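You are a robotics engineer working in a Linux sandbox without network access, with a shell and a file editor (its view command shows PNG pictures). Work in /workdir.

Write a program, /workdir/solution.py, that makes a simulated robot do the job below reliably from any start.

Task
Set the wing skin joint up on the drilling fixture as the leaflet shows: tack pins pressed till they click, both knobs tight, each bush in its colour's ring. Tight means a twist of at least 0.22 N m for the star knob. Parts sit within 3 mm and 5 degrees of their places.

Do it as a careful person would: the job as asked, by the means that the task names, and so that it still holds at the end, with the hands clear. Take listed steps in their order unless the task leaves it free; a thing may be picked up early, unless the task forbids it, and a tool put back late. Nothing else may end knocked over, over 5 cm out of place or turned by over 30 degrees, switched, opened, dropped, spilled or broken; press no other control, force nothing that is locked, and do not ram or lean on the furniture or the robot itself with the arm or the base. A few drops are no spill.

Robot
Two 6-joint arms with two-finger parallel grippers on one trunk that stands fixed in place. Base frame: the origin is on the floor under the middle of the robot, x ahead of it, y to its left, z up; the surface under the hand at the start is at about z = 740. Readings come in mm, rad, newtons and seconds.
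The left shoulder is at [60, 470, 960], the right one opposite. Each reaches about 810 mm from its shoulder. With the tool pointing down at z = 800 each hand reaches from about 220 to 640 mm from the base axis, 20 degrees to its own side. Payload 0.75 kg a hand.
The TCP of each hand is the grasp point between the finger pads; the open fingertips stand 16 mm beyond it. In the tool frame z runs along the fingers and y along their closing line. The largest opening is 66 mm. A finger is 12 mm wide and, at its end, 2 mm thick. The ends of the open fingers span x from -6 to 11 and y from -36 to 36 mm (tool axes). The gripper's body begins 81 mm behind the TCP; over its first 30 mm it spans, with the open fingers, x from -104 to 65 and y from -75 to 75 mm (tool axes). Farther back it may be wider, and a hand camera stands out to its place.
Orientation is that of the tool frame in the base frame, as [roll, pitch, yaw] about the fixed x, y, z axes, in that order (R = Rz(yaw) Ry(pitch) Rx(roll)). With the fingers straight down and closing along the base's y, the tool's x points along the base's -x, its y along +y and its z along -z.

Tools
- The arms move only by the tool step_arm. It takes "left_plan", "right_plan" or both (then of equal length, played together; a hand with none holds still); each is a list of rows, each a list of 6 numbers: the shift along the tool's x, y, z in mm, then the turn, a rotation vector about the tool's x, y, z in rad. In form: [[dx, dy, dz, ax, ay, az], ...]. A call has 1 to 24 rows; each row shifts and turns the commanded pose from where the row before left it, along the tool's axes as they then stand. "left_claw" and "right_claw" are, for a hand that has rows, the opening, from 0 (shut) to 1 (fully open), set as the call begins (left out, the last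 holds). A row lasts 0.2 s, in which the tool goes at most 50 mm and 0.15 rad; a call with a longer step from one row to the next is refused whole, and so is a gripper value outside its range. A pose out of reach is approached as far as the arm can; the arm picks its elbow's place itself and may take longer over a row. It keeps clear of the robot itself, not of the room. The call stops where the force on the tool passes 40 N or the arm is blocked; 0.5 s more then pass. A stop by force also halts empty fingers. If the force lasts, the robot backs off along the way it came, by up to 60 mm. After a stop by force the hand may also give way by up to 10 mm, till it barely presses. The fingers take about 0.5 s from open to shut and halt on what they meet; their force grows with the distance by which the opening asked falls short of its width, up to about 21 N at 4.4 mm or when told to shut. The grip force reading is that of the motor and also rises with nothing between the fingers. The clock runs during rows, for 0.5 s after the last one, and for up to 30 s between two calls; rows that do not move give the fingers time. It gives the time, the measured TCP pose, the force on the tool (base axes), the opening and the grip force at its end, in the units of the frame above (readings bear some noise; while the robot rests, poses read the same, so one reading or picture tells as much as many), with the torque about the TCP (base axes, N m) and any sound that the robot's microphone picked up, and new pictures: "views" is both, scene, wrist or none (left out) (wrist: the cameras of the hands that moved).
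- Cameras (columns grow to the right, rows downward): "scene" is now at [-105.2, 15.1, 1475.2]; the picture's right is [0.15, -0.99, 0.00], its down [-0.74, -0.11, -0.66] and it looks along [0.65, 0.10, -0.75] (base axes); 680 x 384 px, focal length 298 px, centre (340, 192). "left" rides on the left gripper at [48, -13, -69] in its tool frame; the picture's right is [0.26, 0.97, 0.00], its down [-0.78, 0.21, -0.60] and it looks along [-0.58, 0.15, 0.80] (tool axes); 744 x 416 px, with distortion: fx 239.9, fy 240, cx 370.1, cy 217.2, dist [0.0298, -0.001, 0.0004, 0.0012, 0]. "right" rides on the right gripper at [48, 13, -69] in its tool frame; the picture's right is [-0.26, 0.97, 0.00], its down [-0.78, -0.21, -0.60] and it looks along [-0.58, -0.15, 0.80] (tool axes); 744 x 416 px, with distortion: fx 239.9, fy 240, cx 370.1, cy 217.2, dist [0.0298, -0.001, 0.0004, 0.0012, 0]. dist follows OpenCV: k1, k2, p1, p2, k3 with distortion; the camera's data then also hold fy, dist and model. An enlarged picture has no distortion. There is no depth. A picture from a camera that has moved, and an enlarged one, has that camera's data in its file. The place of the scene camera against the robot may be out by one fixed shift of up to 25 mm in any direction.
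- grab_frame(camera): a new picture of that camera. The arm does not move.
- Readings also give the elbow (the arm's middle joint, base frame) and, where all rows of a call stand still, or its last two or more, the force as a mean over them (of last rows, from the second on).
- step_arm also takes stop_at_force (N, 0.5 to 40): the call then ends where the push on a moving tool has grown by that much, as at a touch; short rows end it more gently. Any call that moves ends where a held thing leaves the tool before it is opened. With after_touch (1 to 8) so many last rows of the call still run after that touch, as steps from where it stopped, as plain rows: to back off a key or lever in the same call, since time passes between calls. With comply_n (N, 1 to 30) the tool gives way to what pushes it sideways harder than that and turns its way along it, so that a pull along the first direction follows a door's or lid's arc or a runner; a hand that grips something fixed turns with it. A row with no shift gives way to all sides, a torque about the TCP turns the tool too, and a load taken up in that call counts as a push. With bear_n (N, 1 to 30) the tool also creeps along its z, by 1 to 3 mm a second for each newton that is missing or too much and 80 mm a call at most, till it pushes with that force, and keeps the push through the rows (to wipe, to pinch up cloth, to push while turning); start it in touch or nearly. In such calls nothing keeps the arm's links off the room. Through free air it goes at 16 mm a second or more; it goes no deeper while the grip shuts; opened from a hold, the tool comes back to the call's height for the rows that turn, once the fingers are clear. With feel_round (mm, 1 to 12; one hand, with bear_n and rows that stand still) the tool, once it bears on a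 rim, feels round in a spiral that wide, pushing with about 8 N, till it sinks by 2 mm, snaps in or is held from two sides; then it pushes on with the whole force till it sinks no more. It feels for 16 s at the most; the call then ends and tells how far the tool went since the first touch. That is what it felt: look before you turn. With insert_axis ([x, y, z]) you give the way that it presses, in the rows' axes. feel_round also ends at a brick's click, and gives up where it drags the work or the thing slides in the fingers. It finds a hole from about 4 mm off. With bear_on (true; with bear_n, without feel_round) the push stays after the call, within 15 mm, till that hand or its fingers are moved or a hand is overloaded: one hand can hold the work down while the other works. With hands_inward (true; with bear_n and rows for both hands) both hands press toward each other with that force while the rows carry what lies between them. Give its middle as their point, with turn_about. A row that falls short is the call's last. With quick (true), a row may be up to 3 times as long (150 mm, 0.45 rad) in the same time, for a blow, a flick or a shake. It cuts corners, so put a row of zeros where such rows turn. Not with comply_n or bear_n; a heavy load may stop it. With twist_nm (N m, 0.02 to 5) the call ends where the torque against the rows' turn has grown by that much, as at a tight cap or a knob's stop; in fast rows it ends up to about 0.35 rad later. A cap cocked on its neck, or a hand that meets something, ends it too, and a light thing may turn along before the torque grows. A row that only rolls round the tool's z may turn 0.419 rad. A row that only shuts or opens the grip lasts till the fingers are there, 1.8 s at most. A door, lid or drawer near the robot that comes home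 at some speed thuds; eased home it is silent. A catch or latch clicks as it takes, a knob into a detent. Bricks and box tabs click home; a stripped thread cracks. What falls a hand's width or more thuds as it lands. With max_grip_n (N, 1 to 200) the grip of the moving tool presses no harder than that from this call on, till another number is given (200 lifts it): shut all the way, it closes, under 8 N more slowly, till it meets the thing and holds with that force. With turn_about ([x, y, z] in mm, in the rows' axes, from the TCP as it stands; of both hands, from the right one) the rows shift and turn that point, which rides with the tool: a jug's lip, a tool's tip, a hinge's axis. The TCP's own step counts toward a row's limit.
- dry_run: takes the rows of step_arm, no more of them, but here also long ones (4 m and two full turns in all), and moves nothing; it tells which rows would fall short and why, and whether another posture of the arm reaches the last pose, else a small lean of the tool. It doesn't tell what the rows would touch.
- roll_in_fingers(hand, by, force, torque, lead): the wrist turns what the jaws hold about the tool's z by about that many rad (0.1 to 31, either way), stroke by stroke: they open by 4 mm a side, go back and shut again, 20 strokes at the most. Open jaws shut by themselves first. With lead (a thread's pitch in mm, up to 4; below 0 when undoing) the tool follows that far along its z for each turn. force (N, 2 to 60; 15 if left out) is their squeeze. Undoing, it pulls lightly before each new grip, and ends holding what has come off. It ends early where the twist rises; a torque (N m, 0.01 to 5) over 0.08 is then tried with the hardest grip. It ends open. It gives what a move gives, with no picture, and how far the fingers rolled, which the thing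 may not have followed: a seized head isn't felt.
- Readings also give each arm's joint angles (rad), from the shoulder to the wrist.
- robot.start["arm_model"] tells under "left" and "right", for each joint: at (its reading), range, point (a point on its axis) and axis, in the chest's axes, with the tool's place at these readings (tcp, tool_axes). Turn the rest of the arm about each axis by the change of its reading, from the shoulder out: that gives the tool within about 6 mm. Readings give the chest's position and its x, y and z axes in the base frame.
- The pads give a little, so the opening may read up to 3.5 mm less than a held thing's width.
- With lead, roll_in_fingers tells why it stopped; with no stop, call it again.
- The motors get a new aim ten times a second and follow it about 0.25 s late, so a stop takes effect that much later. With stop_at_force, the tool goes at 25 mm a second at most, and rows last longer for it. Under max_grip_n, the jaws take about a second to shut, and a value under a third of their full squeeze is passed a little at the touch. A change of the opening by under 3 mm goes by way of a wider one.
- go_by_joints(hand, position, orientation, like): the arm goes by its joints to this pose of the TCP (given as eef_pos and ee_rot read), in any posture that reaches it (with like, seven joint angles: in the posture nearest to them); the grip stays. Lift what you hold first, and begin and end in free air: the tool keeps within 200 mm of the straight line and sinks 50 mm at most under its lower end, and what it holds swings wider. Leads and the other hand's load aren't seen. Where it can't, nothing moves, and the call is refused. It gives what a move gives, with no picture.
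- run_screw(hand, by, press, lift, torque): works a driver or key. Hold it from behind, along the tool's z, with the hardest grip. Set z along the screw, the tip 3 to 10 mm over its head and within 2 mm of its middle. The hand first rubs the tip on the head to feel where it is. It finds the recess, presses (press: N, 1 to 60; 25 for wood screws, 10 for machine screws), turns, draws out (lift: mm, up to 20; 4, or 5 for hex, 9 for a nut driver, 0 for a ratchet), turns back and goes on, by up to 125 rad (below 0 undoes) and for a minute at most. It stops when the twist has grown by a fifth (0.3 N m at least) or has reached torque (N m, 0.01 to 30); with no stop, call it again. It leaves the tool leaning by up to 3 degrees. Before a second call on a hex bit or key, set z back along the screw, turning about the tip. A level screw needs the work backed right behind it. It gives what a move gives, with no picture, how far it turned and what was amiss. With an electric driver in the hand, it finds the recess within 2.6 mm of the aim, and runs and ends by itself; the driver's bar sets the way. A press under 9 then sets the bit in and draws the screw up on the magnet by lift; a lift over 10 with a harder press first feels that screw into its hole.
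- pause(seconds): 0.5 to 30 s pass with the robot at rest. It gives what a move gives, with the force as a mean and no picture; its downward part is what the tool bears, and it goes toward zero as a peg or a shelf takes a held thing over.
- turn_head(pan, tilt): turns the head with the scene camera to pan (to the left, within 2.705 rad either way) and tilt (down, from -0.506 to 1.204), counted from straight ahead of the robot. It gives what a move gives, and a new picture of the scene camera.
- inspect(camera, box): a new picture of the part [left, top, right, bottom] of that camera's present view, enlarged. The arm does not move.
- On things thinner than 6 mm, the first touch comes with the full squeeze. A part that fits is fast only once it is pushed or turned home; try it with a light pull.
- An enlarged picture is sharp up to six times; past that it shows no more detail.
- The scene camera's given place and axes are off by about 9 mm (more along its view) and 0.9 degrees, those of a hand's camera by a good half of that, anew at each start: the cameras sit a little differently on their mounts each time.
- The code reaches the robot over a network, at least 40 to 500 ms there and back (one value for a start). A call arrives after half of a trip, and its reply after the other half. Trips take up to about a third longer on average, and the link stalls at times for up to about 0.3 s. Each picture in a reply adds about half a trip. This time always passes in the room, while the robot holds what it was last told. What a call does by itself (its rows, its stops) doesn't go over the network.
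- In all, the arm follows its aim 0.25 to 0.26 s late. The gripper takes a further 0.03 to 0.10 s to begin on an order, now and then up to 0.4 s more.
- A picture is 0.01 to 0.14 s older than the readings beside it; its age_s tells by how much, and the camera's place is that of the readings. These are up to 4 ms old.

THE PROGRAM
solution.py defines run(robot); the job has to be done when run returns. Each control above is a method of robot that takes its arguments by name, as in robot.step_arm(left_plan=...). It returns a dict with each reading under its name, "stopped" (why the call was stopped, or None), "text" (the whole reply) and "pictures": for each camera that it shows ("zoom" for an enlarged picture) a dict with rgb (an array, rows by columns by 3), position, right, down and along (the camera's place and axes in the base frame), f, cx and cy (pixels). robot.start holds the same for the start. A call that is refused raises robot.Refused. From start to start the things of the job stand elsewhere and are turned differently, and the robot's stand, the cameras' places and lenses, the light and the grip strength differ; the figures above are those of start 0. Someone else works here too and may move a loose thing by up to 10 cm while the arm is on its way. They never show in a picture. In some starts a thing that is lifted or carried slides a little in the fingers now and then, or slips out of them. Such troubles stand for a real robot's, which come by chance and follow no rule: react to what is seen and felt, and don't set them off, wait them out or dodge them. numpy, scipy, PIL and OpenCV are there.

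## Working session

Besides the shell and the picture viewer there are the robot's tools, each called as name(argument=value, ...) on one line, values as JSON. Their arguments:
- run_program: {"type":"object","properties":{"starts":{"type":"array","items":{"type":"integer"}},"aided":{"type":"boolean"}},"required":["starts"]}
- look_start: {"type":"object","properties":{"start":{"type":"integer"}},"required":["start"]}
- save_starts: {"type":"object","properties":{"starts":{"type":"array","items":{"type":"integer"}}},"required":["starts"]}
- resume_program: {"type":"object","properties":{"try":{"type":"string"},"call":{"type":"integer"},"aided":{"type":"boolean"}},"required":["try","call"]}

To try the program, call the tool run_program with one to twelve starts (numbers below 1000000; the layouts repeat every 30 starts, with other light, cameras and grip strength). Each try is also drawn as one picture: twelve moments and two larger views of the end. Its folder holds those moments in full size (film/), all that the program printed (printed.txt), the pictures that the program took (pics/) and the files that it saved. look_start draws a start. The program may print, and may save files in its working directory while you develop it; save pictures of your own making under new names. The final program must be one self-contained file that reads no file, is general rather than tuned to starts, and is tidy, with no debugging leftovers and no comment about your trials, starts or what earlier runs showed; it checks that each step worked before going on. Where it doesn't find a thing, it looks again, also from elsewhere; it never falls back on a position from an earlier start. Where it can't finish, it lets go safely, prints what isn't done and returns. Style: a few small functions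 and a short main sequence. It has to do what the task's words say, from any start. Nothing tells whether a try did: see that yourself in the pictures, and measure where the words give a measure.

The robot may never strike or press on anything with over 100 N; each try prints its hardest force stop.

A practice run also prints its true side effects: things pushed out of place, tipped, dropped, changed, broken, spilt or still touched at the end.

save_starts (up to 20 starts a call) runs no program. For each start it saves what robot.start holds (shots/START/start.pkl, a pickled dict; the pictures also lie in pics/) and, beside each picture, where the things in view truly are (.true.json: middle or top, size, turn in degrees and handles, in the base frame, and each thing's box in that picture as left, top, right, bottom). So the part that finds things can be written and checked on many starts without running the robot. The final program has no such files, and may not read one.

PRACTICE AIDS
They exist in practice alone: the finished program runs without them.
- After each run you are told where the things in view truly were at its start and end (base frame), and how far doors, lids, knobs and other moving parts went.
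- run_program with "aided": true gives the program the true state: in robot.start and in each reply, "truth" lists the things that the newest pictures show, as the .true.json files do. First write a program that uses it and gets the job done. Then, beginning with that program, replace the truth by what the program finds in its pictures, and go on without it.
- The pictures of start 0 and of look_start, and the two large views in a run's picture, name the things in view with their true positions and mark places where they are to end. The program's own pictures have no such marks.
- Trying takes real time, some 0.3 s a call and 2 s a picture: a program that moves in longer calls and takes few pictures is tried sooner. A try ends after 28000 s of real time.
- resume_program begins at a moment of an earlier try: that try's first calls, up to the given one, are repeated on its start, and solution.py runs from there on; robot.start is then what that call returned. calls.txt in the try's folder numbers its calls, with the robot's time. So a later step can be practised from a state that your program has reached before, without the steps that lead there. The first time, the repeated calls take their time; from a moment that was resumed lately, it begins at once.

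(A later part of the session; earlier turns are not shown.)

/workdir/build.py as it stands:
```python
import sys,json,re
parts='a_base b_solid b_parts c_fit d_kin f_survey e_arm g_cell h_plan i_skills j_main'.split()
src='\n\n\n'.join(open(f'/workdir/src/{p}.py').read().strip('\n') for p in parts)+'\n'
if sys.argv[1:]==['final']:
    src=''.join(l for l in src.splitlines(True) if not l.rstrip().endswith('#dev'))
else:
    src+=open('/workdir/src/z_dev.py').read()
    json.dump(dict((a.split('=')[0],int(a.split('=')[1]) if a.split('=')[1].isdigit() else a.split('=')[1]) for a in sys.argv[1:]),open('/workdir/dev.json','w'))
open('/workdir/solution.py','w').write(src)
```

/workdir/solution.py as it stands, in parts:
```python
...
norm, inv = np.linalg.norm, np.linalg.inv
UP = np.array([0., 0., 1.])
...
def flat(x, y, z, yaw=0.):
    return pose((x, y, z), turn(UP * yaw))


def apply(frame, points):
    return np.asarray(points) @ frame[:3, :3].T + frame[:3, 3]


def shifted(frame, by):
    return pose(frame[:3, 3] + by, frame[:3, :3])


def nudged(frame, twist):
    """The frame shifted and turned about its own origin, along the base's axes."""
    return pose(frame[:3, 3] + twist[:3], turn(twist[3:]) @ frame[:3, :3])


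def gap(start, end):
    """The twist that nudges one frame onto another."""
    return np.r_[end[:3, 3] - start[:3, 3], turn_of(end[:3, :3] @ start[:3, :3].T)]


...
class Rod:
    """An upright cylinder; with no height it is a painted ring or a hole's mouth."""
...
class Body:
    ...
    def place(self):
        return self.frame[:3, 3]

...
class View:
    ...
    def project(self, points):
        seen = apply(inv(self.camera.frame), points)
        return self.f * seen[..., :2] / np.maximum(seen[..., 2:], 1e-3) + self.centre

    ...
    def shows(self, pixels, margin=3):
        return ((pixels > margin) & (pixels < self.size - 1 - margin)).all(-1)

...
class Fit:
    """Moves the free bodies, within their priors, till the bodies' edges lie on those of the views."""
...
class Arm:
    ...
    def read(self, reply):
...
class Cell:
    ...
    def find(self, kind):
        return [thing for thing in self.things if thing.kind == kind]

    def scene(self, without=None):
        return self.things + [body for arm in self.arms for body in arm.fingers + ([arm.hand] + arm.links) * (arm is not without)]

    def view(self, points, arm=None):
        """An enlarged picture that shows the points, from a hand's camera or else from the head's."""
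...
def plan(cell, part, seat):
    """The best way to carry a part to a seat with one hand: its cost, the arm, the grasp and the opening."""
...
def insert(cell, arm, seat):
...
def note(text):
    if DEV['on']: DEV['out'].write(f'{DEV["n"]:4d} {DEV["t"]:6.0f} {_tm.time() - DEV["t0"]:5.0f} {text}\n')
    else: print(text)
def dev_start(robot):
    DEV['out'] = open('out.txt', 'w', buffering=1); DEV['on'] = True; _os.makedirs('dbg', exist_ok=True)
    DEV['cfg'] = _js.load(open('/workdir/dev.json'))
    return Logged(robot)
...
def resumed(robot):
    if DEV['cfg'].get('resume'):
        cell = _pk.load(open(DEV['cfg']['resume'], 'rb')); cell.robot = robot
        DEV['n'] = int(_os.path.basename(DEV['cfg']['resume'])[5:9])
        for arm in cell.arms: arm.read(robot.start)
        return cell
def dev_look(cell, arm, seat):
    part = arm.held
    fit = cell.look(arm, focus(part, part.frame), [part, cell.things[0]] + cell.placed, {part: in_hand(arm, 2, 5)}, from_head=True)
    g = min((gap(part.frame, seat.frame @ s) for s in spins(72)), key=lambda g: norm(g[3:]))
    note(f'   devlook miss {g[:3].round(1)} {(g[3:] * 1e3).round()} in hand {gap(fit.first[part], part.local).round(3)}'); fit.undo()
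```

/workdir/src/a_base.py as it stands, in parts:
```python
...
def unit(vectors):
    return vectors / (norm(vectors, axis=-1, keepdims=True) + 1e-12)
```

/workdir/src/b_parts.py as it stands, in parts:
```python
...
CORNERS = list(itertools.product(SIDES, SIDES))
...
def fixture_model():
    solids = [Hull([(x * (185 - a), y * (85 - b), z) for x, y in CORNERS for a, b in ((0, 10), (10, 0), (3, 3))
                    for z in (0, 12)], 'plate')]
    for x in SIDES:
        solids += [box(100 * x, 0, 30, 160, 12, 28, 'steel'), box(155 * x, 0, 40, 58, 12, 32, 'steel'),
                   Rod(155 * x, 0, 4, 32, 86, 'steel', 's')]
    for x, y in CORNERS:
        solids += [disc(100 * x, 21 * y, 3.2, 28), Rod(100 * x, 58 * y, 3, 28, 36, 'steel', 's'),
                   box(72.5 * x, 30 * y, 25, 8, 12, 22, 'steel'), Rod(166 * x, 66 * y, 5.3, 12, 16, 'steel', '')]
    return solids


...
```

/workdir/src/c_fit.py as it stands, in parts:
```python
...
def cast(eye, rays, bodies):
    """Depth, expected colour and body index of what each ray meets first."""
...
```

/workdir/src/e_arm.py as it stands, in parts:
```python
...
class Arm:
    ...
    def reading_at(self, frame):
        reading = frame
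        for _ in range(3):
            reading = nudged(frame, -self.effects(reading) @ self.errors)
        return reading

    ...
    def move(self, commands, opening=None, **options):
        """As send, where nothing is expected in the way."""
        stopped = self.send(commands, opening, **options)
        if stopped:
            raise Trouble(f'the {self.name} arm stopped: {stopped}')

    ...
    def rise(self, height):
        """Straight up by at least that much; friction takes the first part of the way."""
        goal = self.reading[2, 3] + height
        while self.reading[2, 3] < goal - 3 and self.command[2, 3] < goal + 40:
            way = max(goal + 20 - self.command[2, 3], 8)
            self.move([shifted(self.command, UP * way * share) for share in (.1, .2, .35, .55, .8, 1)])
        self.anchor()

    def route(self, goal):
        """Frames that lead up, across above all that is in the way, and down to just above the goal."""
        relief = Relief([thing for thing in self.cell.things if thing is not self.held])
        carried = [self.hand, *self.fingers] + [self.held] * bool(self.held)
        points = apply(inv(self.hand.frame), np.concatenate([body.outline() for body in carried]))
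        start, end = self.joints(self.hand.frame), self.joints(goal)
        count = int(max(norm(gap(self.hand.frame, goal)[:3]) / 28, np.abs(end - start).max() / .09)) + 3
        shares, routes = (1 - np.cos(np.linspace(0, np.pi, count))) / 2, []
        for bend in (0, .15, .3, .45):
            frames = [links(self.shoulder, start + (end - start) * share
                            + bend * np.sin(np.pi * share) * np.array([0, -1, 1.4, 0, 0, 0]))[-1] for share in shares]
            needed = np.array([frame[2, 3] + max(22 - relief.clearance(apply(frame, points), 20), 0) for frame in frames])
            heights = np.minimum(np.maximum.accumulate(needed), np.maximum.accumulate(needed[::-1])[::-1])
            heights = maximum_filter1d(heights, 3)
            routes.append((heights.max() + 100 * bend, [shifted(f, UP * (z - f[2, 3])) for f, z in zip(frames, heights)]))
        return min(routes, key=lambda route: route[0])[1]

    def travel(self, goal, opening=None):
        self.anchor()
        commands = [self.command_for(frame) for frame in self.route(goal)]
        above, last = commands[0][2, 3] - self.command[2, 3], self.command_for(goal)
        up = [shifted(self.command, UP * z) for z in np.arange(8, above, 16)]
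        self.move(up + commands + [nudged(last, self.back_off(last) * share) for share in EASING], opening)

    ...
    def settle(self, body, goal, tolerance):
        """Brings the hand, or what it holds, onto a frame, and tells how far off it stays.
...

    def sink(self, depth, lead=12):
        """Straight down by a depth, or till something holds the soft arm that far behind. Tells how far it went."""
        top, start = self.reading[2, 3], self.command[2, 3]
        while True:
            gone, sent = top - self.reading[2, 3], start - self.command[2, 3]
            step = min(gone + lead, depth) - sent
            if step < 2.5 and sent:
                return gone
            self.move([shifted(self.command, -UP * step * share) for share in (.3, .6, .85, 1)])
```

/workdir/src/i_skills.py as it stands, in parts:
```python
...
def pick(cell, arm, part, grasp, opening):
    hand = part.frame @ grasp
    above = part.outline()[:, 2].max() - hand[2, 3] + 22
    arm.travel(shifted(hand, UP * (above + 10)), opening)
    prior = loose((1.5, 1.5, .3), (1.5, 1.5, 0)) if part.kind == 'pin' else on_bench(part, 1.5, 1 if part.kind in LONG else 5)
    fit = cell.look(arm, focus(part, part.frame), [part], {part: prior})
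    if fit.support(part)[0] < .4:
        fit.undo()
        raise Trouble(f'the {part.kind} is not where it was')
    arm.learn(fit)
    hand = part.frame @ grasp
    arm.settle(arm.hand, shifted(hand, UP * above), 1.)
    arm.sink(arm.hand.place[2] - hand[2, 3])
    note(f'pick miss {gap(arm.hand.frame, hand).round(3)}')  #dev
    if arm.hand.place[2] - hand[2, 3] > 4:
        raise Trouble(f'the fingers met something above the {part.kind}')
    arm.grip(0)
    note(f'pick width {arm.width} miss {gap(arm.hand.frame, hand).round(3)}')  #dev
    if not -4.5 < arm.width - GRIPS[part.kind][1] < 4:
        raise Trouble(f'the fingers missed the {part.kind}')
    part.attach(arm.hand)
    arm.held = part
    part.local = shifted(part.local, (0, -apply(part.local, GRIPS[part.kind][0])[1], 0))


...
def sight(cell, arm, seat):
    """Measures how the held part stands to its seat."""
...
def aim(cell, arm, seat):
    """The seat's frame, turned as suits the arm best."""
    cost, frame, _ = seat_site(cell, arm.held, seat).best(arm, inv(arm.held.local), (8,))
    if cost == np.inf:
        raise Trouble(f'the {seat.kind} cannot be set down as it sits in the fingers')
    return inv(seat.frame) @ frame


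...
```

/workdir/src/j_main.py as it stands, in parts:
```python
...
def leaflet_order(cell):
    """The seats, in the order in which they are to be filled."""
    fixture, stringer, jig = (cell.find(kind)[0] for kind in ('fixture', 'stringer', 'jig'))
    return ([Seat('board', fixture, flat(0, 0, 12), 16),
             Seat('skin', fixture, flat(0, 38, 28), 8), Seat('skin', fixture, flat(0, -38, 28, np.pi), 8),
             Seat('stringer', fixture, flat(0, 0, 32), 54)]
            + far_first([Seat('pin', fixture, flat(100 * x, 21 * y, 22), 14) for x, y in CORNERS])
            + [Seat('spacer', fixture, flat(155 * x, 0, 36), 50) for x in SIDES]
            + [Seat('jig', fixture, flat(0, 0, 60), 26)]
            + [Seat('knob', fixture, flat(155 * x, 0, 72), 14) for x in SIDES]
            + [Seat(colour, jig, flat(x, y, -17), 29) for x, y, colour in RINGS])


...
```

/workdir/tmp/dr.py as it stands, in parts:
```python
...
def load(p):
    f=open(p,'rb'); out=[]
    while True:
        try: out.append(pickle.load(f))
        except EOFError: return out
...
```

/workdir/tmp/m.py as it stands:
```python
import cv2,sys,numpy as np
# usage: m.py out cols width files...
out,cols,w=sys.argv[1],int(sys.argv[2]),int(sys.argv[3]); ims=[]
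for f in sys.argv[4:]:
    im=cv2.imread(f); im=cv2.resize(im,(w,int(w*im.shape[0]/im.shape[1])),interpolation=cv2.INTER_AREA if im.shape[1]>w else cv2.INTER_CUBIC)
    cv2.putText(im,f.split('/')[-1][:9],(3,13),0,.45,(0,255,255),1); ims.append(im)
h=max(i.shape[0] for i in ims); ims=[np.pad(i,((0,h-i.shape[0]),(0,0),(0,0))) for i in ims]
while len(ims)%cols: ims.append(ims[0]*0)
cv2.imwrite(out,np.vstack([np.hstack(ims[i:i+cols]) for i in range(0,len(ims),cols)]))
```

```bash
cd /workdir; ls runs/014_start2/film; cat > tmp/lg.py <<'E'
import pickle,sys,numpy as np
np.set_printoptions(precision=1,suppress=True,linewidth=200)
f=open(f'/workdir/runs/{sys.argv[1]}/log.pkl','rb'); a,b=int(sys.argv[2]),int(sys.argv[3])
while True:
    try: name,kw,rep,n=pickle.load(f)
    except EOFError: break
    if a<=n<=b and name!='inspect':
        for s in ('left','right'):
            if s+'_plan' in kw or kw.get('hand')==s:
                print(n,name,s,len(kw.get(s+'_plan',[])),{k:v for k,v in kw.items() if 'plan' not in k and k not in('like','position','orientation')},rep[s+'_eef_pos'],'w',rep[s+'_grip_width'],'gf',rep[s+'_gripper_force'],'F',rep[s+'_ft_force'],'M',rep[s+'_wrist_torque'])
                if len(sys.argv)>4: print(np.array(kw.get(s+'_plan',[[0]*6]))*np.repeat((1,1e3),3))
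E
python tmp/lg.py 014_start2 50 52; python tmp/lg.py 014_start2 52 52 r | head -13;  python tmp/lg.py 014_start3 55 58; python tmp/lg.py 010_start2 44 62 | cut -c1-150; python tmp/m.py tmp/a.png 2 700 runs/014_start3/dbg/0060.jpg runs/014_start3/dbg/0142.jpg
```

```text
00_0s.png
01_12s.png
02_21s.png
03_60s.png
04_69s.png
05_88s.png
06_96s.png
07_115s.png
08_123s.png
09_143s.png
10_152s.png
11_164s.png
50 step_arm left 4 {} [268.1, 437.5, 762.1] w 65.7 gf 0.0 F [-0.1, 1.0, 4.5] M [-0.05, 0.08, 0.01]
51 step_arm left 4 {'left_claw': 0.0} [267.8, 437.7, 762.0] w 49.4 gf 20.0 F [-1.0, 2.1, 3.4] M [-0.05, 0.02, 0.02]
52 step_arm left 24 {} [358.9, 388.2, 806.0] w 0.2 gf 16.5 F [6.3, 0.2, -3.3] M [-0.02, 0.07, 0.02]
52 step_arm left 24 {} [358.9, 388.2, 806.0] w 0.2 gf 16.5 F [6.3, 0.2, -3.3] M [-0.02, 0.07, 0.02]
[[ -2.7   0.1  -7.5  -0.    0.   -0. ]
 [ -5.5   0.6 -14.7  -5.8  -4.9   6.3]
 [ -2.5   3.2  -3.3  -0.9  -2.3   0.7]
 [ -3.2   9.2   1.1  -0.9  -3.    1.4]
 [ -5.9  14.7   2.   -1.2  -4.9   2.1]
 [-17.   20.  -15.1  -1.6 -11.7   4.4]
 [-13.2  23.    4.7   1.   -7.3   3.5]
 [-18.1  25.2   6.3   2.8  -8.    3.7]
 [-23.1  25.7   8.7   4.9  -7.9   3.8]
 [-27.9  24.5  11.2   6.6  -6.6   3.3]
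 [-34.2  21.5   9.    7.9  -5.6   2.8]
 [-29.    8.5 -17.4   5.4  -4.4   2.6]
55 step_arm left 4 {} [311.5, 323.1, 758.8] w 65.7 gf 0.0 F [0.9, 1.4, 4.4] M [-0.09, 0.07, -0.04]
56 step_arm left 4 {'left_claw': 0.0} [311.5, 323.0, 758.8] w 49.8 gf 22.0 F [0.0, 0.9, 5.7] M [0.01, 0.23, 0.0]
57 step_arm left 24 {} [491.4, 45.0, 799.3] w 49.8 gf 21.9 F [-13.2, 10.7, 0.5] M [-0.14, -0.03, -0.07]
58 step_arm left 15 {} [496.2, 39.7, 793.0] w 49.8 gf 22.0 F [-2.3, 2.6, 2.3] M [-0.03, -0.04, 0.09]
44 step_arm left 4 {'left_claw': 0.0} [270.2, 436.0, 759.9] w 49.7 gf 20.4 F [0.3, 0.2, 0.9] M [-0.1, 0.04, 0.0]
45 step_arm left 24 {} [447.0, -4.0, 796.3] w 49.7 gf 19.6 F [-12.3, 13.7, 1.7] M [0.04, -0.03, 0.01]
46 step_arm left 7 {} [449.4, -7.1, 793.2] w 49.7 gf 20.3 F [-5.7, 7.6, 6.9] M [0.35, 0.06, 0.02]
49 step_arm left 8 {} [450.4, -9.9, 792.0] w 49.7 gf 19.8 F [-9.7, 11.1, 4.2] M [0.3, 0.01, -0.01]
50 step_arm left 8 {} [452.3, -12.0, 795.4] w 49.7 gf 19.8 F [1.0, -2.4, 0.6] M [0.15, 0.09, 0.04]
51 step_arm left 8 {} [450.2, -9.2, 796.8] w 49.7 gf 20.0 F [-12.2, 12.7, 0.1] M [-0.03, -0.13, 0.04]
52 step_arm left 8 {} [453.7, -12.2, 802.7] w 49.7 gf 20.7 F [-4.3, 4.2, 1.4] M [0.07, 0.05, 0.03]
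53 step_arm left 8 {} [453.9, -12.1, 800.3] w 49.7 gf 19.8 F [4.9, -3.5, 1.1] M [0.17, 0.07, 0.03]
54 step_arm left 8 {} [453.0, -11.4, 798.7] w 49.7 gf 19.9 F [4.8, -3.4, 0.6] M [0.11, 0.08, 0.02]
55 step_arm left 6 {'stop_at_force': 10} [454.0, -11.3, 789.7] w 49.7 gf 20.3 F [2.8, -2.8, -0.1] M [-0.29, -0.2, 0.05]
56 step_arm left 4 {} [450.3, -9.3, 801.8] w 50.0 gf 20.2 F [4.2, -4.9, -7.5] M [-0.4, -0.3, -0.36]
61 step_arm left 8 {} [449.8, -20.3, 818.2] w 49.8 gf 19.7 F [-2.5, 2.3, 2.3] M [0.05, 0.12, -0.01]
62 step_arm left 8 {} [452.6, -15.4, 804.9] w 49.8 gf 19.5 F [-1.3, 1.5, 2.2] M [0.02, 0.15, 0.1]
```

View /workdir/runs/014_start3/dbg/0142.jpg

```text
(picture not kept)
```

```bash
cd /workdir; ls runs/014_start3/pics | grep png | tr '\n' ' '; python - <<'E'
import cv2,numpy as np,glob
ims=[]
for f in sorted(glob.glob('runs/014_start3/pics/0[23]*_zoom.png'))[-6:]:
    print(f); ims.append(cv2.resize(cv2.imread(f),(496,277)))
cv2.imwrite('tmp/a.png',np.vstack([np.hstack(ims[:3]),np.hstack(ims[3:6])]))
E
```

```text
000_left.png 000_right.png 000_scene.png 006_zoom.png 009_zoom.png 015_zoom.png 017_zoom.png 018_scene.png 019_zoom.png 020_zoom.png 021_zoom.png 025_zoom.png 029_zoom.png 033_zoom.png 037_zoom.png 044_zoom.png 048_zoom.png 052_zoom.png 056_zoom.png 061_zoom.png 076_zoom.png 077_zoom.png 087_zoom.png 088_zoom.png 096_zoom.png 100_zoom.png 108_zoom.png 109_zoom.png 118_zoom.png 122_zoom.png 130_zoom.png 131_zoom.png 146_zoom.png 149_zoom.png 158_zoom.png 159_zoom.png 171_zoom.png 172_zoom.png 175_zoom.png 176_zoom.png runs/014_start3/pics/020_zoom.png
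runs/014_start3/pics/021_zoom.png
runs/014_start3/pics/025_zoom.png
runs/014_start3/pics/029_zoom.png
runs/014_start3/pics/033_zoom.png
runs/014_start3/pics/037_zoom.png
```

View /workdir/tmp/a.png

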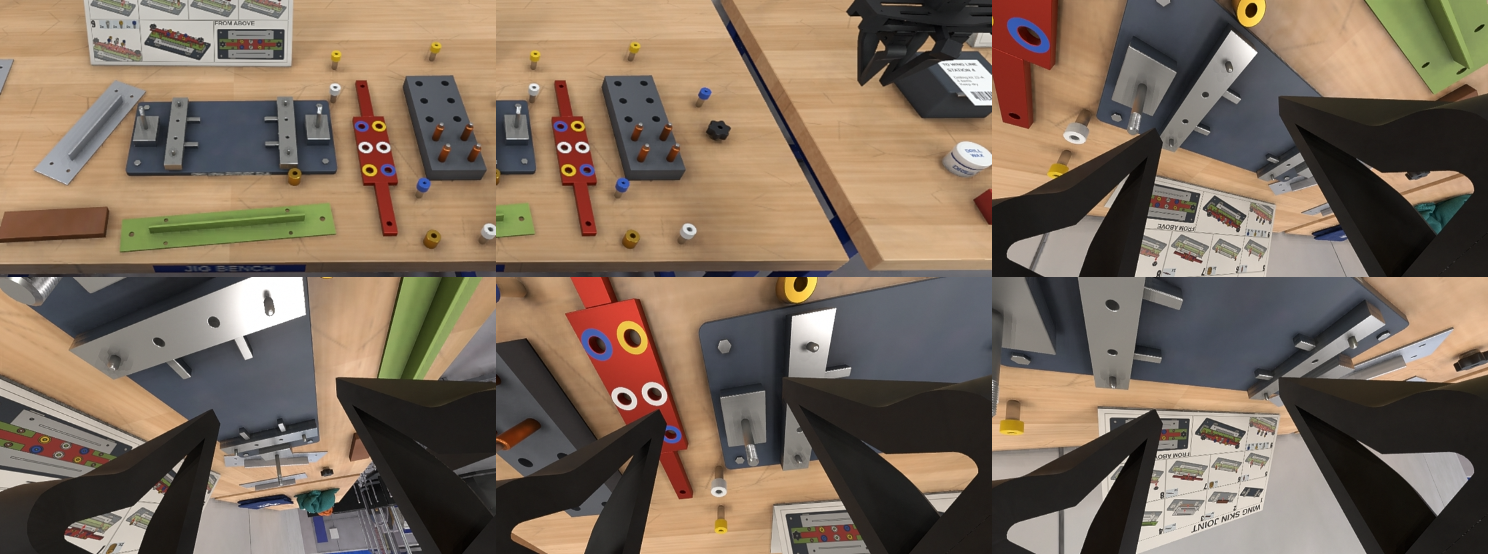

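```bash
cd /workdir; ls runs/014_start3/dbg | grep pkl | tr '\n' ' '; cat > tmp/base.py <<'E'
import sys,time,pickle,glob; sys.path.insert(0,'/workdir')
exec(open('/workdir/solution.py').read())
def snap(run,n): return pickle.load(open(f'/workdir/runs/{run}/dbg/{n:04d}.pkl','rb'))
def crop(view,pt,marks,half=40,s=6,cols=None):
    c=np.rint(view.project(np.array(pt,float))).astype(int); im=np.pad(view.rgb,((200,200),(200,200),(0,0)))
    im=im[c[1]-half+200:c[1]+half+200,c[0]-half+200:c[0]+half+200]
    im=cv2.resize(im,None,fx=s,fy=s,interpolation=cv2.INTER_CUBIC)
    for p in view.project(np.array(marks,float)):
        cv2.circle(im,tuple(np.rint((p-c+half+.5)*s-.5).astype(int)),1,(255,0,255),-1)
    return im
def save(ims,f='/workdir/tmp/a.png',cols=4):
    h=max(i.shape[0] for i in ims); w=max(i.shape[1] for i in ims); ims=[np.pad(i,((0,h-i.shape[0]),(0,w-i.shape[1]),(0,0))) for i in ims]
    cols=min(cols,len(ims))
    while len(ims)%cols: ims.append(ims[0]*0)
    cv2.imwrite(f,np.vstack([np.hstack(ims[i:i+cols]) for i in range(0,len(ims),cols)])[...,::-1])
E
cat > tmp/t.py <<'E'
exec(open('/workdir/tmp/base.py').read())
ims=[]
for f in sorted(glob.glob('/workdir/runs/014_start3/dbg/*.pkl'))[:8]+['/workdir/runs/014_start3/dbg/0087.pkl']:
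    cell,views,bodies,free=pickle.load(open(f,'rb')); Fit(views,bodies,cell.scene(),free); F=cell.things[0].frame
    for v in views:
      for x in (-155,155):
        p=apply(F,(x,0,80))
        if v.shows(v.project(p),30) and norm(p-v.camera.place)/v.f<.6:
            a=np.arange(12)*np.pi/6
            ims.append(crop(v,p,apply(F,[(x+4*np.cos(t),4*np.sin(t),z) for t in a for z in (32,66,86)]),30,6))
save(ims[:8])
E
python tmp/t.py
```

```text
0021.pkl 0024.pkl 0027.pkl 0030.pkl 0035.pkl 0038.pkl 0041.pkl 0044.pkl 0048.pkl 0060.pkl 0070.pkl 0076.pkl 0079.pkl 0087.pkl 0095.pkl 0098.pkl 0106.pkl 0119.pkl 0122.pkl 0131.pkl 0142.pkl 0146.pkl 
```

View /workdir/tmp/a.png

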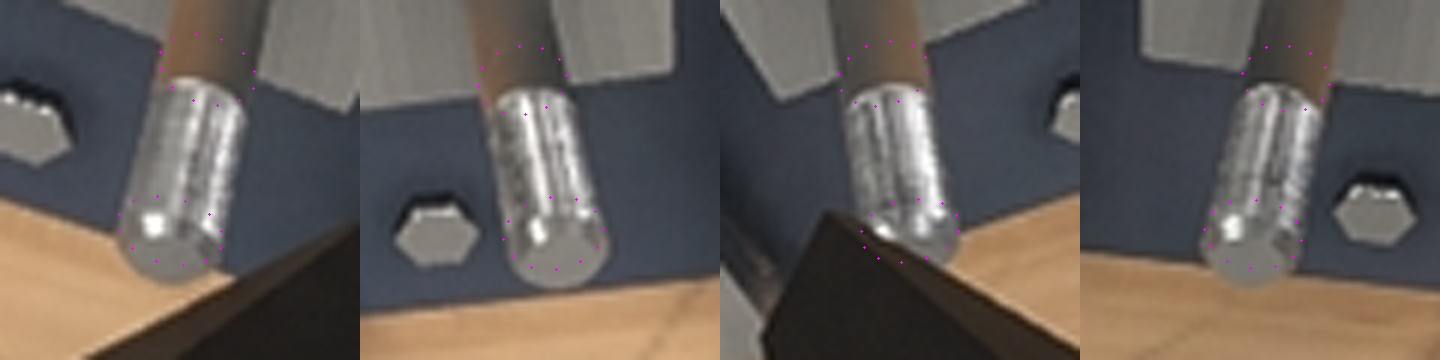

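```bash
cd /workdir; cat > tmp/t.py <<'E'
exec(open('/workdir/tmp/base.py').read())
ims=[]
for f in sorted(glob.glob('/workdir/runs/014_start3/dbg/*.pkl'))[:8]+['/workdir/runs/014_start3/dbg/0076.pkl']:
    cell,views,bodies,free=pickle.load(open(f,'rb')); Fit(views,bodies,cell.scene(),free); F=cell.things[0].frame
    for v in views:
      for x,y in CORNERS:
        p=apply(F,(100*x,58*y,34)); d=p-v.camera.place
        if v.shows(v.project(p),30) and norm(d)/v.f<.5 and abs(unit(d)[2])<.85 and cast(v.camera.place,unit(d)[None],cell.scene())[2][0]==0:
            a=np.arange(12)*np.pi/6
            ims.append(crop(v,p,apply(F,[(100*x+3*np.cos(t),58*y+3*np.sin(t),z) for t in a for z in (28,36)]),25,7))
save(ims[:4])
E
python tmp/t.py
```

```text
Traceback (most recent call last):
  File "/workdir/tmp/t.py", line 11, in <module>
    save(ims[:4])
    ~~~~^^^^^^^^^
  File "<string>", line 12, in save
ValueError: max() iterable argument is empty
```

View /workdir/tmp/a.png

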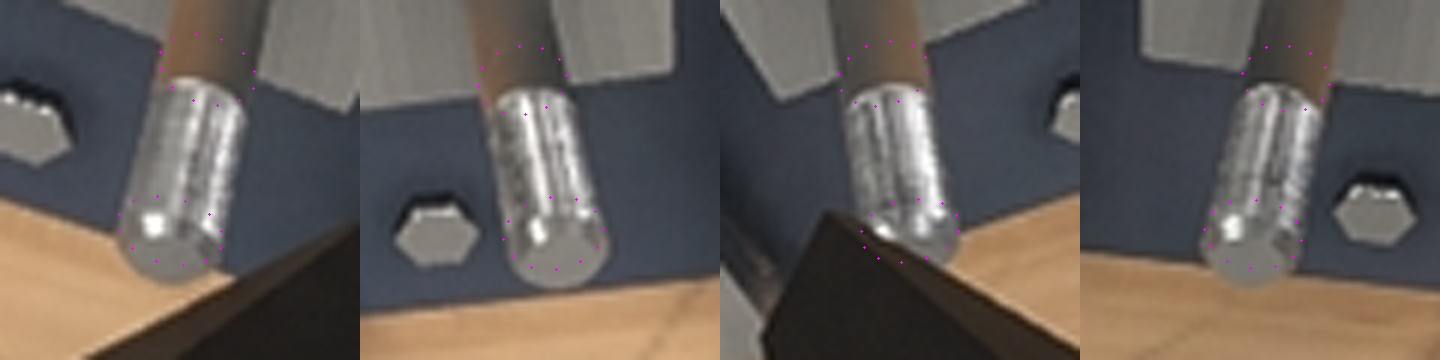

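```bash
cd /workdir; sed -i 's/norm(d)\/v.f<.5 and abs(unit(d)\[2\])<.85/norm(d)\/v.f<.62 and abs(unit(d)[2])<.93/' tmp/t.py; python tmp/t.py
```

```text
(no output)
```

View /workdir/tmp/a.png

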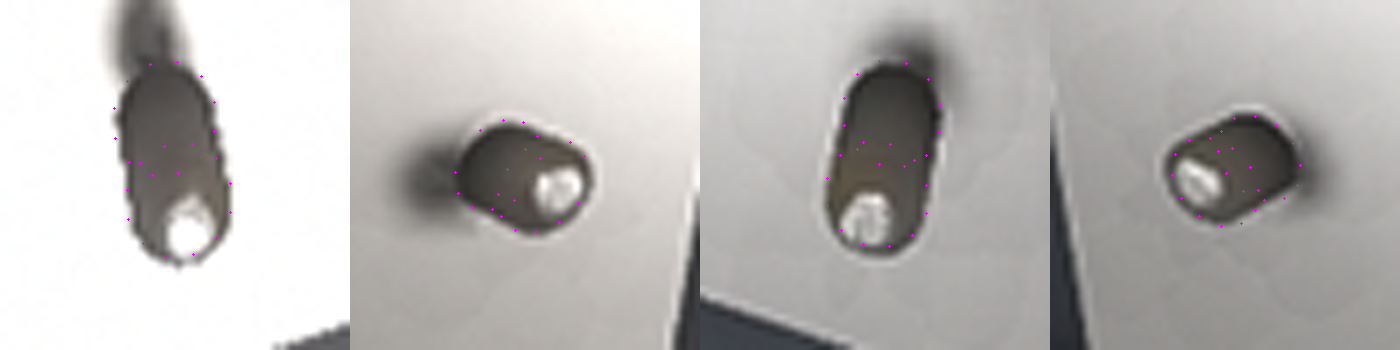

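```bash
cd /workdir; python - <<'E'
s=open('src/b_parts.py').read()
s=s.replace("Rod(155 * x, 0, 4, 32, 86, 'steel', 's')","Rod(155 * x, 0, 4, 32, 89, 'steel', 's')").replace("Rod(100 * x, 58 * y, 3, 28, 36, 'steel', 's')","Rod(100 * x, 58 * y, 3, 28, 37.5, 'steel', 's')")
open('src/b_parts.py','w').write(s)
s=open('src/j_main.py').read()
s=s.replace("flat(0, 38, 28), 8)","flat(0, 38, 28), 11)").replace("np.pi), 8)","np.pi), 11)").replace("flat(0, 0, 32), 54)","flat(0, 0, 32), 58)").replace("36), 50)","36), 54)").replace("flat(0, 0, 60), 26)","flat(0, 0, 60), 30)").replace("72), 14)","72), 18)")
open('src/j_main.py','w').write(s)
s=open('src/e_arm.py').read()
s=s.replace("max(22 - relief","max(45 - relief")
a=s.index('    def sink')
s=s[:a]+'''    def slide(self, height, stir=0.):
        """Straight up or down by a height, or till something holds the soft arm back. Tells how far it went.

        Stirring, the hand also circles by about that much, to find a hole or to free what sticks.
        """
        way = gap(self.reading, self.reading_at(shifted(self.hand.frame, UP * height))) / abs(height)
        outward = unit((self.reading[:3, 3] - self.shoulder) * (1, 1, 0))
        circle = [np.r_[(stir + 1) * np.cos(a) * outward + (stir + 3) * np.sin(a) * np.cross(UP, outward), 0, 0, 0]
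                  for a in np.arange(12) * np.pi / 3]
        start, middle, lead, sent = self.reading[2, 3], self.command, 12 if height < 0 else 30, 0
        while True:
            gone = (self.reading[2, 3] - start) * np.sign(height)
            step = min(gone + lead, abs(height)) - sent
            if step < 2.5 and sent:
                return gone
            shares = np.linspace(0, 1, 13)[1:] if stir else (.3, .6, .85, 1)
            self.move([nudged(middle, way * (sent + step * share) + (bool(stir) * min(4 * share, 1, 4 - 4 * share)) * swing)
                       for share, swing in zip(shares, circle)])
            sent += step
            note(f'   slide sent {sent:.1f} gone {(self.reading[2, 3] - start):.1f} xy {(self.reading - middle)[:2, 3].round(1)} F {self.force}')  #dev
'''
open('src/e_arm.py','w').write(s)
s=open('src/i_skills.py').read()
s=s.replace("arm.sink(arm.hand.place[2] - hand[2, 3])","arm.slide(hand[2, 3] - arm.hand.place[2])")
open('src/i_skills.py','w').write(s)
E
python build.py resume=/workdir/runs/014_start3/state0119_16.pkl; cat >> solution.py <<'E'

def run(robot):
    robot = dev_start(robot); cell = resumed(robot)
    seat = cell.todo[0]; seat.entry = 58; part = cell.find('stringer')[0]
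    _, arm, grasp, opening = plan(cell, part, seat)
    pick(cell, arm, part, grasp, opening); arm.rise(20)
    spin = aim(cell, arm, seat); goal = seat.frame @ spin
    arm.travel(shifted(goal, UP * (seat.entry + 12)) @ inv(part.local))
    for off in ((0,0),(1.5,0),(0,1.5),(0,-1.5),(-1.5,0)):
        note(f'#### {off}')
        sight(cell, arm, seat)
        arm.settle(part, shifted(goal, (*off, seat.entry + 4)), 1.)
        arm.slide(goal[2,3] + seat.entry - 7 - part.place[2], 1.5)
        dev_look(cell, arm, seat)
        arm.slide(goal[2,3] - 6 - part.place[2], 1.5)
        dev_look(cell, arm, seat)
        arm.slide(goal[2,3] + seat.entry + 35 - part.place[2], 1.5)
E
ls runs/014_start3/state*; sed -n '115,121p' runs/014_start3/calls.txt
```

```text
runs/014_start3/state0044_19.pkl
runs/014_start3/state0076_18.pkl
runs/014_start3/state0095_17.pkl
runs/014_start3/state0119_16.pkl
115 337.0 s step_arm
116 338.9 s step_arm
117 340.9 s step_arm
118 342.8 s step_arm
119 343.0 s inspect
120 349.3 s step_arm
121 351.1 s step_arm
```

resume_program(try="014_start3", call=119)

```text
start 3: the program crashed; ended at 497 s after 63 calls; force stops 0; side effects: none; picture: runs/015_start3/film.png
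truly, at the start (base frame, mm): backing board middle [316.0, 325.0, 748.0], turned -87.0 degrees; skin panel middle [525.0, 303.0, 752.0], turned 154.0 degrees; skin panel middle [595.0, 546.0, 752.0], turned 1.0 degrees; primed splice stringer middle [312.0, 43.0, 752.0], turned -85.0 degrees; drill jig bar middle [466.0, -216.0, 746.0], turned 0.0 degrees; blue slip bush middle [575.0, -476.0, 761.0], turned -38.0 degrees; blue slip bush middle [369.0, -277.0, 761.0], turned -102.0 degrees; yellow slip bush middle [685.0, -168.0, 761.0], turned -92.0 degrees; yellow slip bush middle [708.0, -374.0, 761.0], turned 111.0 degrees; white slip bush middle [284.0, -359.0, 761.0], turned 116.0 degrees; white slip bush middle [590.0, -156.0, 761.0], turned 28.0 degrees; brass spacer middle [403.0, -69.0, 752.0], turned -118.0 degrees; brass spacer middle [282.0, -277.0, 752.0], turned 67.0 degrees; copper tack pin middle [423.0, -320.0, 784.0], turned -90.0 degrees; copper tack pin middle [423.0, -370.0, 784.0], turned -90.0 degrees; copper tack pin middle [469.0, -320.0, 784.0], turned -90.0 degrees
truly, at the end (base frame, mm): backing board middle [499.0, 40.0, 760.0], turned -90.0 degrees; skin panel middle [461.0, 40.0, 780.0], turned 90.0 degrees; skin panel middle [538.0, 40.0, 780.0], turned -90.0 degrees; primed splice stringer middle [501.0, 36.0, 813.0], turned -90.0 degrees; drill jig bar middle [466.0, -216.0, 746.0], turned 0.0 degrees; blue slip bush middle [575.0, -476.0, 761.0], turned -38.0 degrees; blue slip bush middle [369.0, -277.0, 761.0], turned -102.0 degrees; yellow slip bush middle [685.0, -168.0, 761.0], turned -92.0 degrees; yellow slip bush middle [708.0, -374.0, 761.0], turned 111.0 degrees; white slip bush middle [284.0, -359.0, 761.0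], turned 116.0 degrees; white slip bush middle [590.0, -156.0, 761.0], turned 28.0 degrees; brass spacer middle [403.0, -69.0, 752.0], turned -118.0 degrees; brass spacer middle [282.0, -277.0, 752.0], turned 67.0 degrees; copper tack pin middle [423.0, -320.0, 784.0], turned -90.0 degrees; copper tack pin middle [423.0, -370.0, 784.0], turned -90.0 degrees; copper tack pin middle [469.0, -320.0, 784.0], turned -90.0 degrees
Traceback (most recent call last):
  File "solution.py", line 1344, in run
    arm.settle(part, shifted(goal, (*off, seat.entry + 4)), 1.)
    ~~~~~~~~~~^^^^^^^^^^^^^^^^^^^^^^^^^^^^^^^^^^^^^^^^^^^^^^^^^
  File "solution.py", line 844, in settle
    self.move([nudged(last, self.back_off(last) * share) for share in (.6, 1, *EASING)])
    ~~~~~~~~~^^^^^^^^^^^^^^^^^^^^^^^^^^^^^^^^^^^^^^^^^^^^^^^^^^^^^^^^^^^^^^^^^^^^^^^^^^^
  File "solution.py", line 784, in move
    raise Trouble(f'the {self.name} arm stopped: {stopped}')
sol.Trouble: the left arm stopped: stopped in row 5 (left hand): the held thing left the tool; the commanded pose is now the measured one
```

```bash
cd /workdir; cut -c1-5,19-150 runs/015_start3/out.txt | grep -v "look stringer\|in hand \[.*hand" | head -90
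```

```text
 122 settle palm off 1.15 miss [ 0.2  1.1 -7.9] [-6. -2.  3.]
 123 settle palm off 1.06 miss [-0.8 -0.7 -1. ] [-6.  1. -6.]
 124    slide sent 12.0 gone -10.7 xy [0.9 3.4] F [ 1.1 -0.9  3.4]
 125    slide sent 22.7 gone -22.0 xy [0.2 2.7] F [ 1.4 -1.8  4. ]
 125 pick miss [-0.179  0.065 -0.955  0.     0.003 -0.006]
 126 pick width 3.8 miss [-0.19   0.073 -0.866  0.001  0.004 -0.001]
 129 #### (0, 0)
 131 settle stringer off 1.68 miss [ 0.9 -1.2  2.4] [13. -8. -2.]
 132 settle stringer off 0.88 miss [-0.2 -0.6 -2.3] [ 9. -2.  3.]
 133 settle stringer off 2.00 miss [ 0.7  1.7 -1.8] [ 6. -4.  2.]
 134 settle stringer off 0.51 miss [ 0.2 -0.5  1.7] [ 3. -6. -0.]
 135    slide sent 9.3 gone -12.6 xy [-2.  5.] F [ 12.9 -10.1   1.8]
 137    devlook miss [  1.3  -0.3 -47.5] [-49.  -3.  -7.] in hand [ 1.094  0.238 -0.38  -0.01   0.056 -0.004]
 138    slide sent 12.0 gone -7.7 xy [-1.8  4. ] F [-2.   1.6  0. ]
 139    slide sent 19.7 gone -13.6 xy [-3.   2.5] F [-2.3  1.5  1.8]
 140    slide sent 25.6 gone -19.0 xy [-3.1  1.4] F [-2.3  2.2  2.5]
 141    slide sent 31.0 gone -19.3 xy [-2.8  1. ] F [-4.3  3.2  5.2]
 143    devlook miss [  1.7   2.7 -28.9] [-168.   -2.  -10.] in hand [ 2.53   0.074 -1.691 -0.006  0.186 -0.008]
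 144    slide sent 30.0 gone 5.0 xy [-8.3  1.1] F [-2.2 -0.8 -9. ]
 145    slide sent 35.0 gone 10.6 xy [-8.7 -0.5] F [ 11.  -12.3  -7.9]
 146    slide sent 40.6 gone 19.5 xy [-5.9 -0.2] F [ 7.1 -8.2 -6.9]
 147    slide sent 49.5 gone 25.5 xy [-6.4 -0.7] F [  9.2 -11.2  -6.1]
 148    slide sent 55.5 gone 30.6 xy [-8.2 -2.2] F [  9.3 -11.4  -8.1]
 149    slide sent 60.6 gone 34.5 xy [-9.6 -3. ] F [ 3.  -6.9 -9.4]
 150    slide sent 64.4 gone 37.0 xy [-10.   -3.3] F [  1.8  -7.3 -11. ]
 150 #### (1.5, 0)
 154 settle stringer off 17.83 miss [12.5  8.5 -3.5] [-250.   28.  -21.]
 155 settle stringer off 10.05 miss [ 6.2  7.3 -1.5] [-6.  2.  5.]
 156 settle stringer off 10.08 miss [-5.  -7.5 -4.5] [ -8.   9. -11.]
 157 settle stringer off 11.94 miss [ -7.4  -7.7 -10.1] [ -7.  10. -11.]
 158 settle stringer off 12.81 miss [-7.7 -8.3 -8. ] [ -6.  13. -13.]
 159 settle stringer off 13.64 miss [-8.  -8.4 -6.8] [ -4.  14. -18.]
 160 settle stringer off 13.49 miss [-7.7 -9.2 -7.1] [ -4.  15. -14.]
 161 settle stringer off 14.28 miss [-7.9 -9.5 -7.3] [ -8.  14. -18.]
 162 settle stringer off 14.81 miss [ -9.5  -8.9 -10.7] [ -6.  19. -15.]
 163    slide sent 12.0 gone -10.6 xy [-3.2  4.2] F [2.2 0.3 0.3]
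 164    slide sent 21.7 gone -22.2 xy [-4.7  5.7] F [ 1.9 -0.5 -1. ]
 166    devlook miss [ -8.1  -9.4 -50.2] [ -7. -22.   5.] in hand [-1.079 -1.993  0.436  0.037  0.008 -0.007]
 167    slide sent 12.0 gone -4.6 xy [-1.6  6.8] F [-9.4  7.6  4.9]
 168    slide sent 16.6 gone -6.3 xy [0.3 6. ] F [-3.6  4.8  6. ]
 170    devlook miss [-16.5 -12.  -39.5] [-40.  95.  37.] in hand [ 3.902  0.69   3.18  -0.033  0.054  0.089]
 171    slide sent 30.0 gone 3.3 xy [-6.8  6. ] F [-1.8  1.2 -8.8]
 172    slide sent 33.3 gone 10.5 xy [-5.6  4.4] F [ 2.2 -2.6 -6.6]
 173    slide sent 40.5 gone 14.0 xy [-7.8  3.9] F [ 2.1 -2.8 -8.9]
 174    slide sent 44.0 gone 20.7 xy [-7.   1.9] F [ 8.6 -6.4 -7.6]
 175    slide sent 48.7 gone 24.3 xy [-8.2  0.8] F [ 1.9 -3.5 -7.9]
 175 #### (0, 1.5)
 179 settle stringer off 11.87 miss [-3.9 -9.7  4.9] [-279.  -34.   19.]
 180 settle stringer off 6.89 miss [-3.8 -2.9 -2.5] [-13.  -4. -16.]
 181 settle stringer off 6.79 miss [-4.1 -3.3 -4.2] [ -2.   1. -12.]
 182    stopped: stopped in row 5 (left hand): the held thing left the tool; the commanded pose is now the measured one
```

```bash
cd /workdir; python - <<'E'
s=open('src/e_arm.py').read()
a=s.index('    def slide')
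s=s[:a]+'''    def slide(self, height, aside=np.zeros(3)):
        """Straight up or down by a height, or till something holds the soft arm back. Tells how far it went."""
        way = gap(self.reading, self.reading_at(shifted(self.hand.frame, aside + UP * height))) / abs(height)
        start, lead, sent = self.reading[2, 3], 12 if height < 0 else 32, 0
        while True:
            gone = (self.reading[2, 3] - start) * np.sign(height)
            step = min(gone + lead, abs(height) + 14 * (height > 0)) - sent
            if step < 2.5 and sent:
                return gone
            self.move([nudged(self.command, way * step * share) for share in (.2, .45, .7, .9, 1)])
            sent += step
'''
open('src/e_arm.py','w').write(s)
E
python build.py resume=/workdir/runs/014_start3/state0119_16.pkl; cat >> solution.py <<'E'

def ends(part, goal):
    return apply(inv(goal) @ part.frame, [(-155,0,0),(155,0,0)]) - [(-155,0,0),(155,0,0)]

def run(robot):
    robot = dev_start(robot); cell = resumed(robot)
    seat = cell.todo[0]; seat.entry = 57; part = cell.find('stringer')[0]
    _, arm, grasp, opening = plan(cell, part, seat)
    pick(cell, arm, part, grasp, opening); arm.rise(20)
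    spin = aim(cell, arm, seat); goal = seat.frame @ spin
    arm.travel(shifted(goal, UP * (seat.entry + 12)) @ inv(part.local))
    def see(tag):
        a = ends(part, goal); sight(cell, arm, seat); e = ends(part, goal)
        note(f'@ {tag} pred l {a[:,0].mean():.1f} s {a[:,1].mean():.1f} | l {e[:,0].mean():.1f} s {e[:,1].round(1)} z {e[:,2].round(1)} F {arm.force}'); return e
    see('first'); n=0
    for trial in range(9):
        arm.settle(part, shifted(goal, UP * (seat.entry + 4)), .7)
        see(f'#### hover {trial}')
        arm.slide(goal[2,3] + seat.entry - 6 - part.place[2])
        e = see('in')
        if e[:,2].max() < seat.entry - 3.5:
            while e[:,2].mean() > 2 and np.ptp(e[:,2]) < 17:
                gone = arm.slide(-min(e[:,2].mean() + 5, 11)); e = see('down')
                if gone < 1: break
        for k in range(8):
            if e[:,2].min() > seat.entry + 3: break
            arm.slide(min(seat.entry + 10 - e[:,2].min(), 18)); e = see('up')
E
```

```text
(no output)
```

resume_program(try="014_start3", call=119)

```text
start 3: the program ran to its end; ended at 661 s after 149 calls; force stops 0; side effects: dj splice is still touched; picture: runs/016_start3/film.png
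truly, at the start (base frame, mm): backing board middle [316.0, 325.0, 748.0], turned -87.0 degrees; skin panel middle [525.0, 303.0, 752.0], turned 154.0 degrees; skin panel middle [595.0, 546.0, 752.0], turned 1.0 degrees; primed splice stringer middle [312.0, 43.0, 752.0], turned -85.0 degrees; drill jig bar middle [466.0, -216.0, 746.0], turned 0.0 degrees; blue slip bush middle [575.0, -476.0, 761.0], turned -38.0 degrees; blue slip bush middle [369.0, -277.0, 761.0], turned -102.0 degrees; yellow slip bush middle [685.0, -168.0, 761.0], turned -92.0 degrees; yellow slip bush middle [708.0, -374.0, 761.0], turned 111.0 degrees; white slip bush middle [284.0, -359.0, 761.0], turned 116.0 degrees; white slip bush middle [590.0, -156.0, 761.0], turned 28.0 degrees; brass spacer middle [403.0, -69.0, 752.0], turned -118.0 degrees; brass spacer middle [282.0, -277.0, 752.0], turned 67.0 degrees; copper tack pin middle [423.0, -320.0, 784.0], turned -90.0 degrees; copper tack pin middle [423.0, -370.0, 784.0], turned -90.0 degrees; copper tack pin middle [469.0, -320.0, 784.0], turned -90.0 degrees
truly, at the end (base frame, mm): backing board middle [499.0, 40.0, 760.0], turned -90.0 degrees; skin panel middle [461.0, 40.0, 780.0], turned 90.0 degrees; skin panel middle [538.0, 40.0, 780.0], turned -90.0 degrees; primed splice stringer middle [495.0, 43.0, 847.0], turned -91.0 degrees; drill jig bar middle [466.0, -216.0, 746.0], turned 0.0 degrees; blue slip bush middle [575.0, -476.0, 761.0], turned -38.0 degrees; blue slip bush middle [369.0, -277.0, 761.0], turned -102.0 degrees; yellow slip bush middle [685.0, -168.0, 761.0], turned -92.0 degrees; yellow slip bush middle [708.0, -374.0, 761.0], turned 111.0 degrees; white slip bush middle [284.0, -359.0, 761.0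], turned 116.0 degrees; white slip bush middle [590.0, -156.0, 761.0], turned 28.0 degrees; brass spacer middle [403.0, -69.0, 752.0], turned -118.0 degrees; brass spacer middle [282.0, -277.0, 752.0], turned 67.0 degrees; copper tack pin middle [423.0, -320.0, 784.0], turned -90.0 degrees; copper tack pin middle [423.0, -370.0, 784.0], turned -90.0 degrees; copper tack pin middle [469.0, -320.0, 784.0], turned -90.0 degrees
```

```bash
cd /workdir; grep "@\|stopp" runs/016_start3/out.txt | cut -c1-5,21-130  | head -90
```

```text
 132 first pred l 3.3 s 2.4 | l 1.5 s [2.3 0.4] z [60.9 57.7] F [ 2.  -1.9  1.9]
 140 #### hover 0 pred l 0.3 s -0.7 | l -0.1 s [-1.1 -1.3] z [62.2 60.3] F [ 7.6 -5.5 -0.4]
 143 in pred l -0.7 s -1.3 | l -0.8 s [-0.8 -1.3] z [57.9 54.2] F [ 3.8 -2.   0.2]
 146 up pred l 1.0 s 3.0 | l 1.1 s [4.3 1.1] z [64.3 64.8] F [-1.3  1.5 -6.3]
 151 #### hover 1 pred l 0.6 s 0.1 | l 0.4 s [-0.9  0.8] z [59.6 59.6] F [ 15.5 -12.1  -3.9]
 154 in pred l -1.1 s -1.5 | l -1.0 s [-2.1 -0.6] z [59.5 57.1] F [ 9.8 -9.2 -1.9]
 157 up pred l 1.2 s 3.5 | l 1.2 s [3.9 2.6] z [64.1 66.5] F [ 0.6 -0.3 -8.4]
 167 #### hover 2 pred l -1.2 s 1.2 | l -1.5 s [1.2 0.3] z [57.6 55. ] F [ 8.7 -6.1 -1.4]
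 170 in pred l -1.9 s 0.4 | l -1.9 s [0.6 0.1] z [56.6 54.7] F [ 5.  -4.2  0.1]
 173 up pred l 1.5 s 6.2 | l 1.3 s [8.3 7.2] z [60.1 64.5] F [-0.6  0.6 -8.6]
 181 #### hover 3 pred l -0.8 s 0.2 | l -0.7 s [ 0.5 -1.9] z [61.2 57.6] F [ 2.9 -2.3 -1.7]
 184 in pred l -1.7 s -1.5 | l -1.4 s [-0.1 -2.7] z [56.5 54.8] F [ 4.2 -4.6  1.8]
 187 up pred l 0.9 s 3.7 | l 0.3 s [ 6.6 -0.1] z [65.6 62.5] F [-5.2  5.9 -6.6]
 194 #### hover 4 pred l 0.2 s -0.6 | l 0.2 s [-1.8  0.1] z [61.8 60. ] F [ 5.  -2.8 -1.5]
 197 in pred l -0.3 s -0.5 | l -0.4 s [-1.9  0.8] z [56.5 54.9] F [ 4.6 -4.   0.6]
 200 up pred l -1.3 s 3.4 | l -0.0 s [0.8 6. ] z [56.1 77.5] F [-3.3  1.5 -7.3]
 203 up pred l -4.0 s 6.7 | l -0.9 s [6.3 8.2] z [ 55.2 113.9] F [  3.1  -3.4 -10.8]
 206 up pred l 0.9 s 5.2 | l -0.2 s [6.3 4.3] z [ 87.4 143.1] F [-2.5  2.2 -8. ]
 216 #### hover 5 pred l -0.4 s 0.9 | l -0.9 s [ 1.5 -0.8] z [60.8 58.1] F [-3.2  2.5  0. ]
 219 in pred l -1.0 s 0.1 | l -1.2 s [ 1.7 -1.7] z [56.7 49.3] F [0.7 0.5 1.8]
 222 up pred l 2.0 s 7.2 | l 0.5 s [14.4  0.9] z [66.6 49.5] F [ 0.9 -0.3 -9.3]
 225 up pred l -1.0 s 6.1 | l -1.8 s [8.4 3.5] z [105.6  79.6] F [ 9.  -5.7 -6.5]
 231 #### hover 6 pred l 0.7 s -0.1 | l 1.2 s [-1.2 -0.2] z [61.4 59.3] F [ 4.4 -2.1  0. ]
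 234 in pred l 0.1 s -1.5 | l 0.1 s [-1.9 -1. ] z [56.1 52.7] F [ 1.7 -0.9  1.4]
 237 up pred l 1.4 s 3.5 | l 0.5 s [4.4 1.8] z [67.3 60. ] F [-6.1  4.8 -5.3]
 240 up pred l 1.1 s 4.7 | l 0.8 s [6.2 4.4] z [80.2 76.2] F [ 0.3  0.6 -8. ]
 247 #### hover 7 pred l 0.5 s 0.2 | l 0.7 s [-0.2  0.3] z [62.5 59.6] F [ 5.5 -4.   1.5]
 250 in pred l -0.6 s -0.3 | l -0.2 s [-0.1 -0.8] z [56.6 52.5] F [ 3.  -1.2  0.7]
 253 up pred l 1.4 s 4.8 | l 0.0 s [6.8 4.1] z [71.1 58.8] F [-6.3  5.3 -7.2]
 256 up pred l 1.2 s 5.4 | l 1.1 s [5.5 5.3] z [86.  76.2] F [ 4.1 -4.1 -8.1]
 262 #### hover 8 pred l 0.8 s -0.0 | l 1.0 s [-0.2 -0.9] z [62.8 60.1] F [-1.3  2.  -1.6]
 265 in pred l 0.2 s -0.8 | l 0.1 s [-0.4 -1.7] z [55.7 51.8] F [ 2.  -2.2  1.1]
 268 up pred l 2.8 s 4.2 | l 2.2 s [6.1 1. ] z [63.6 60.6] F [-4.5  3.3 -5.8]
```

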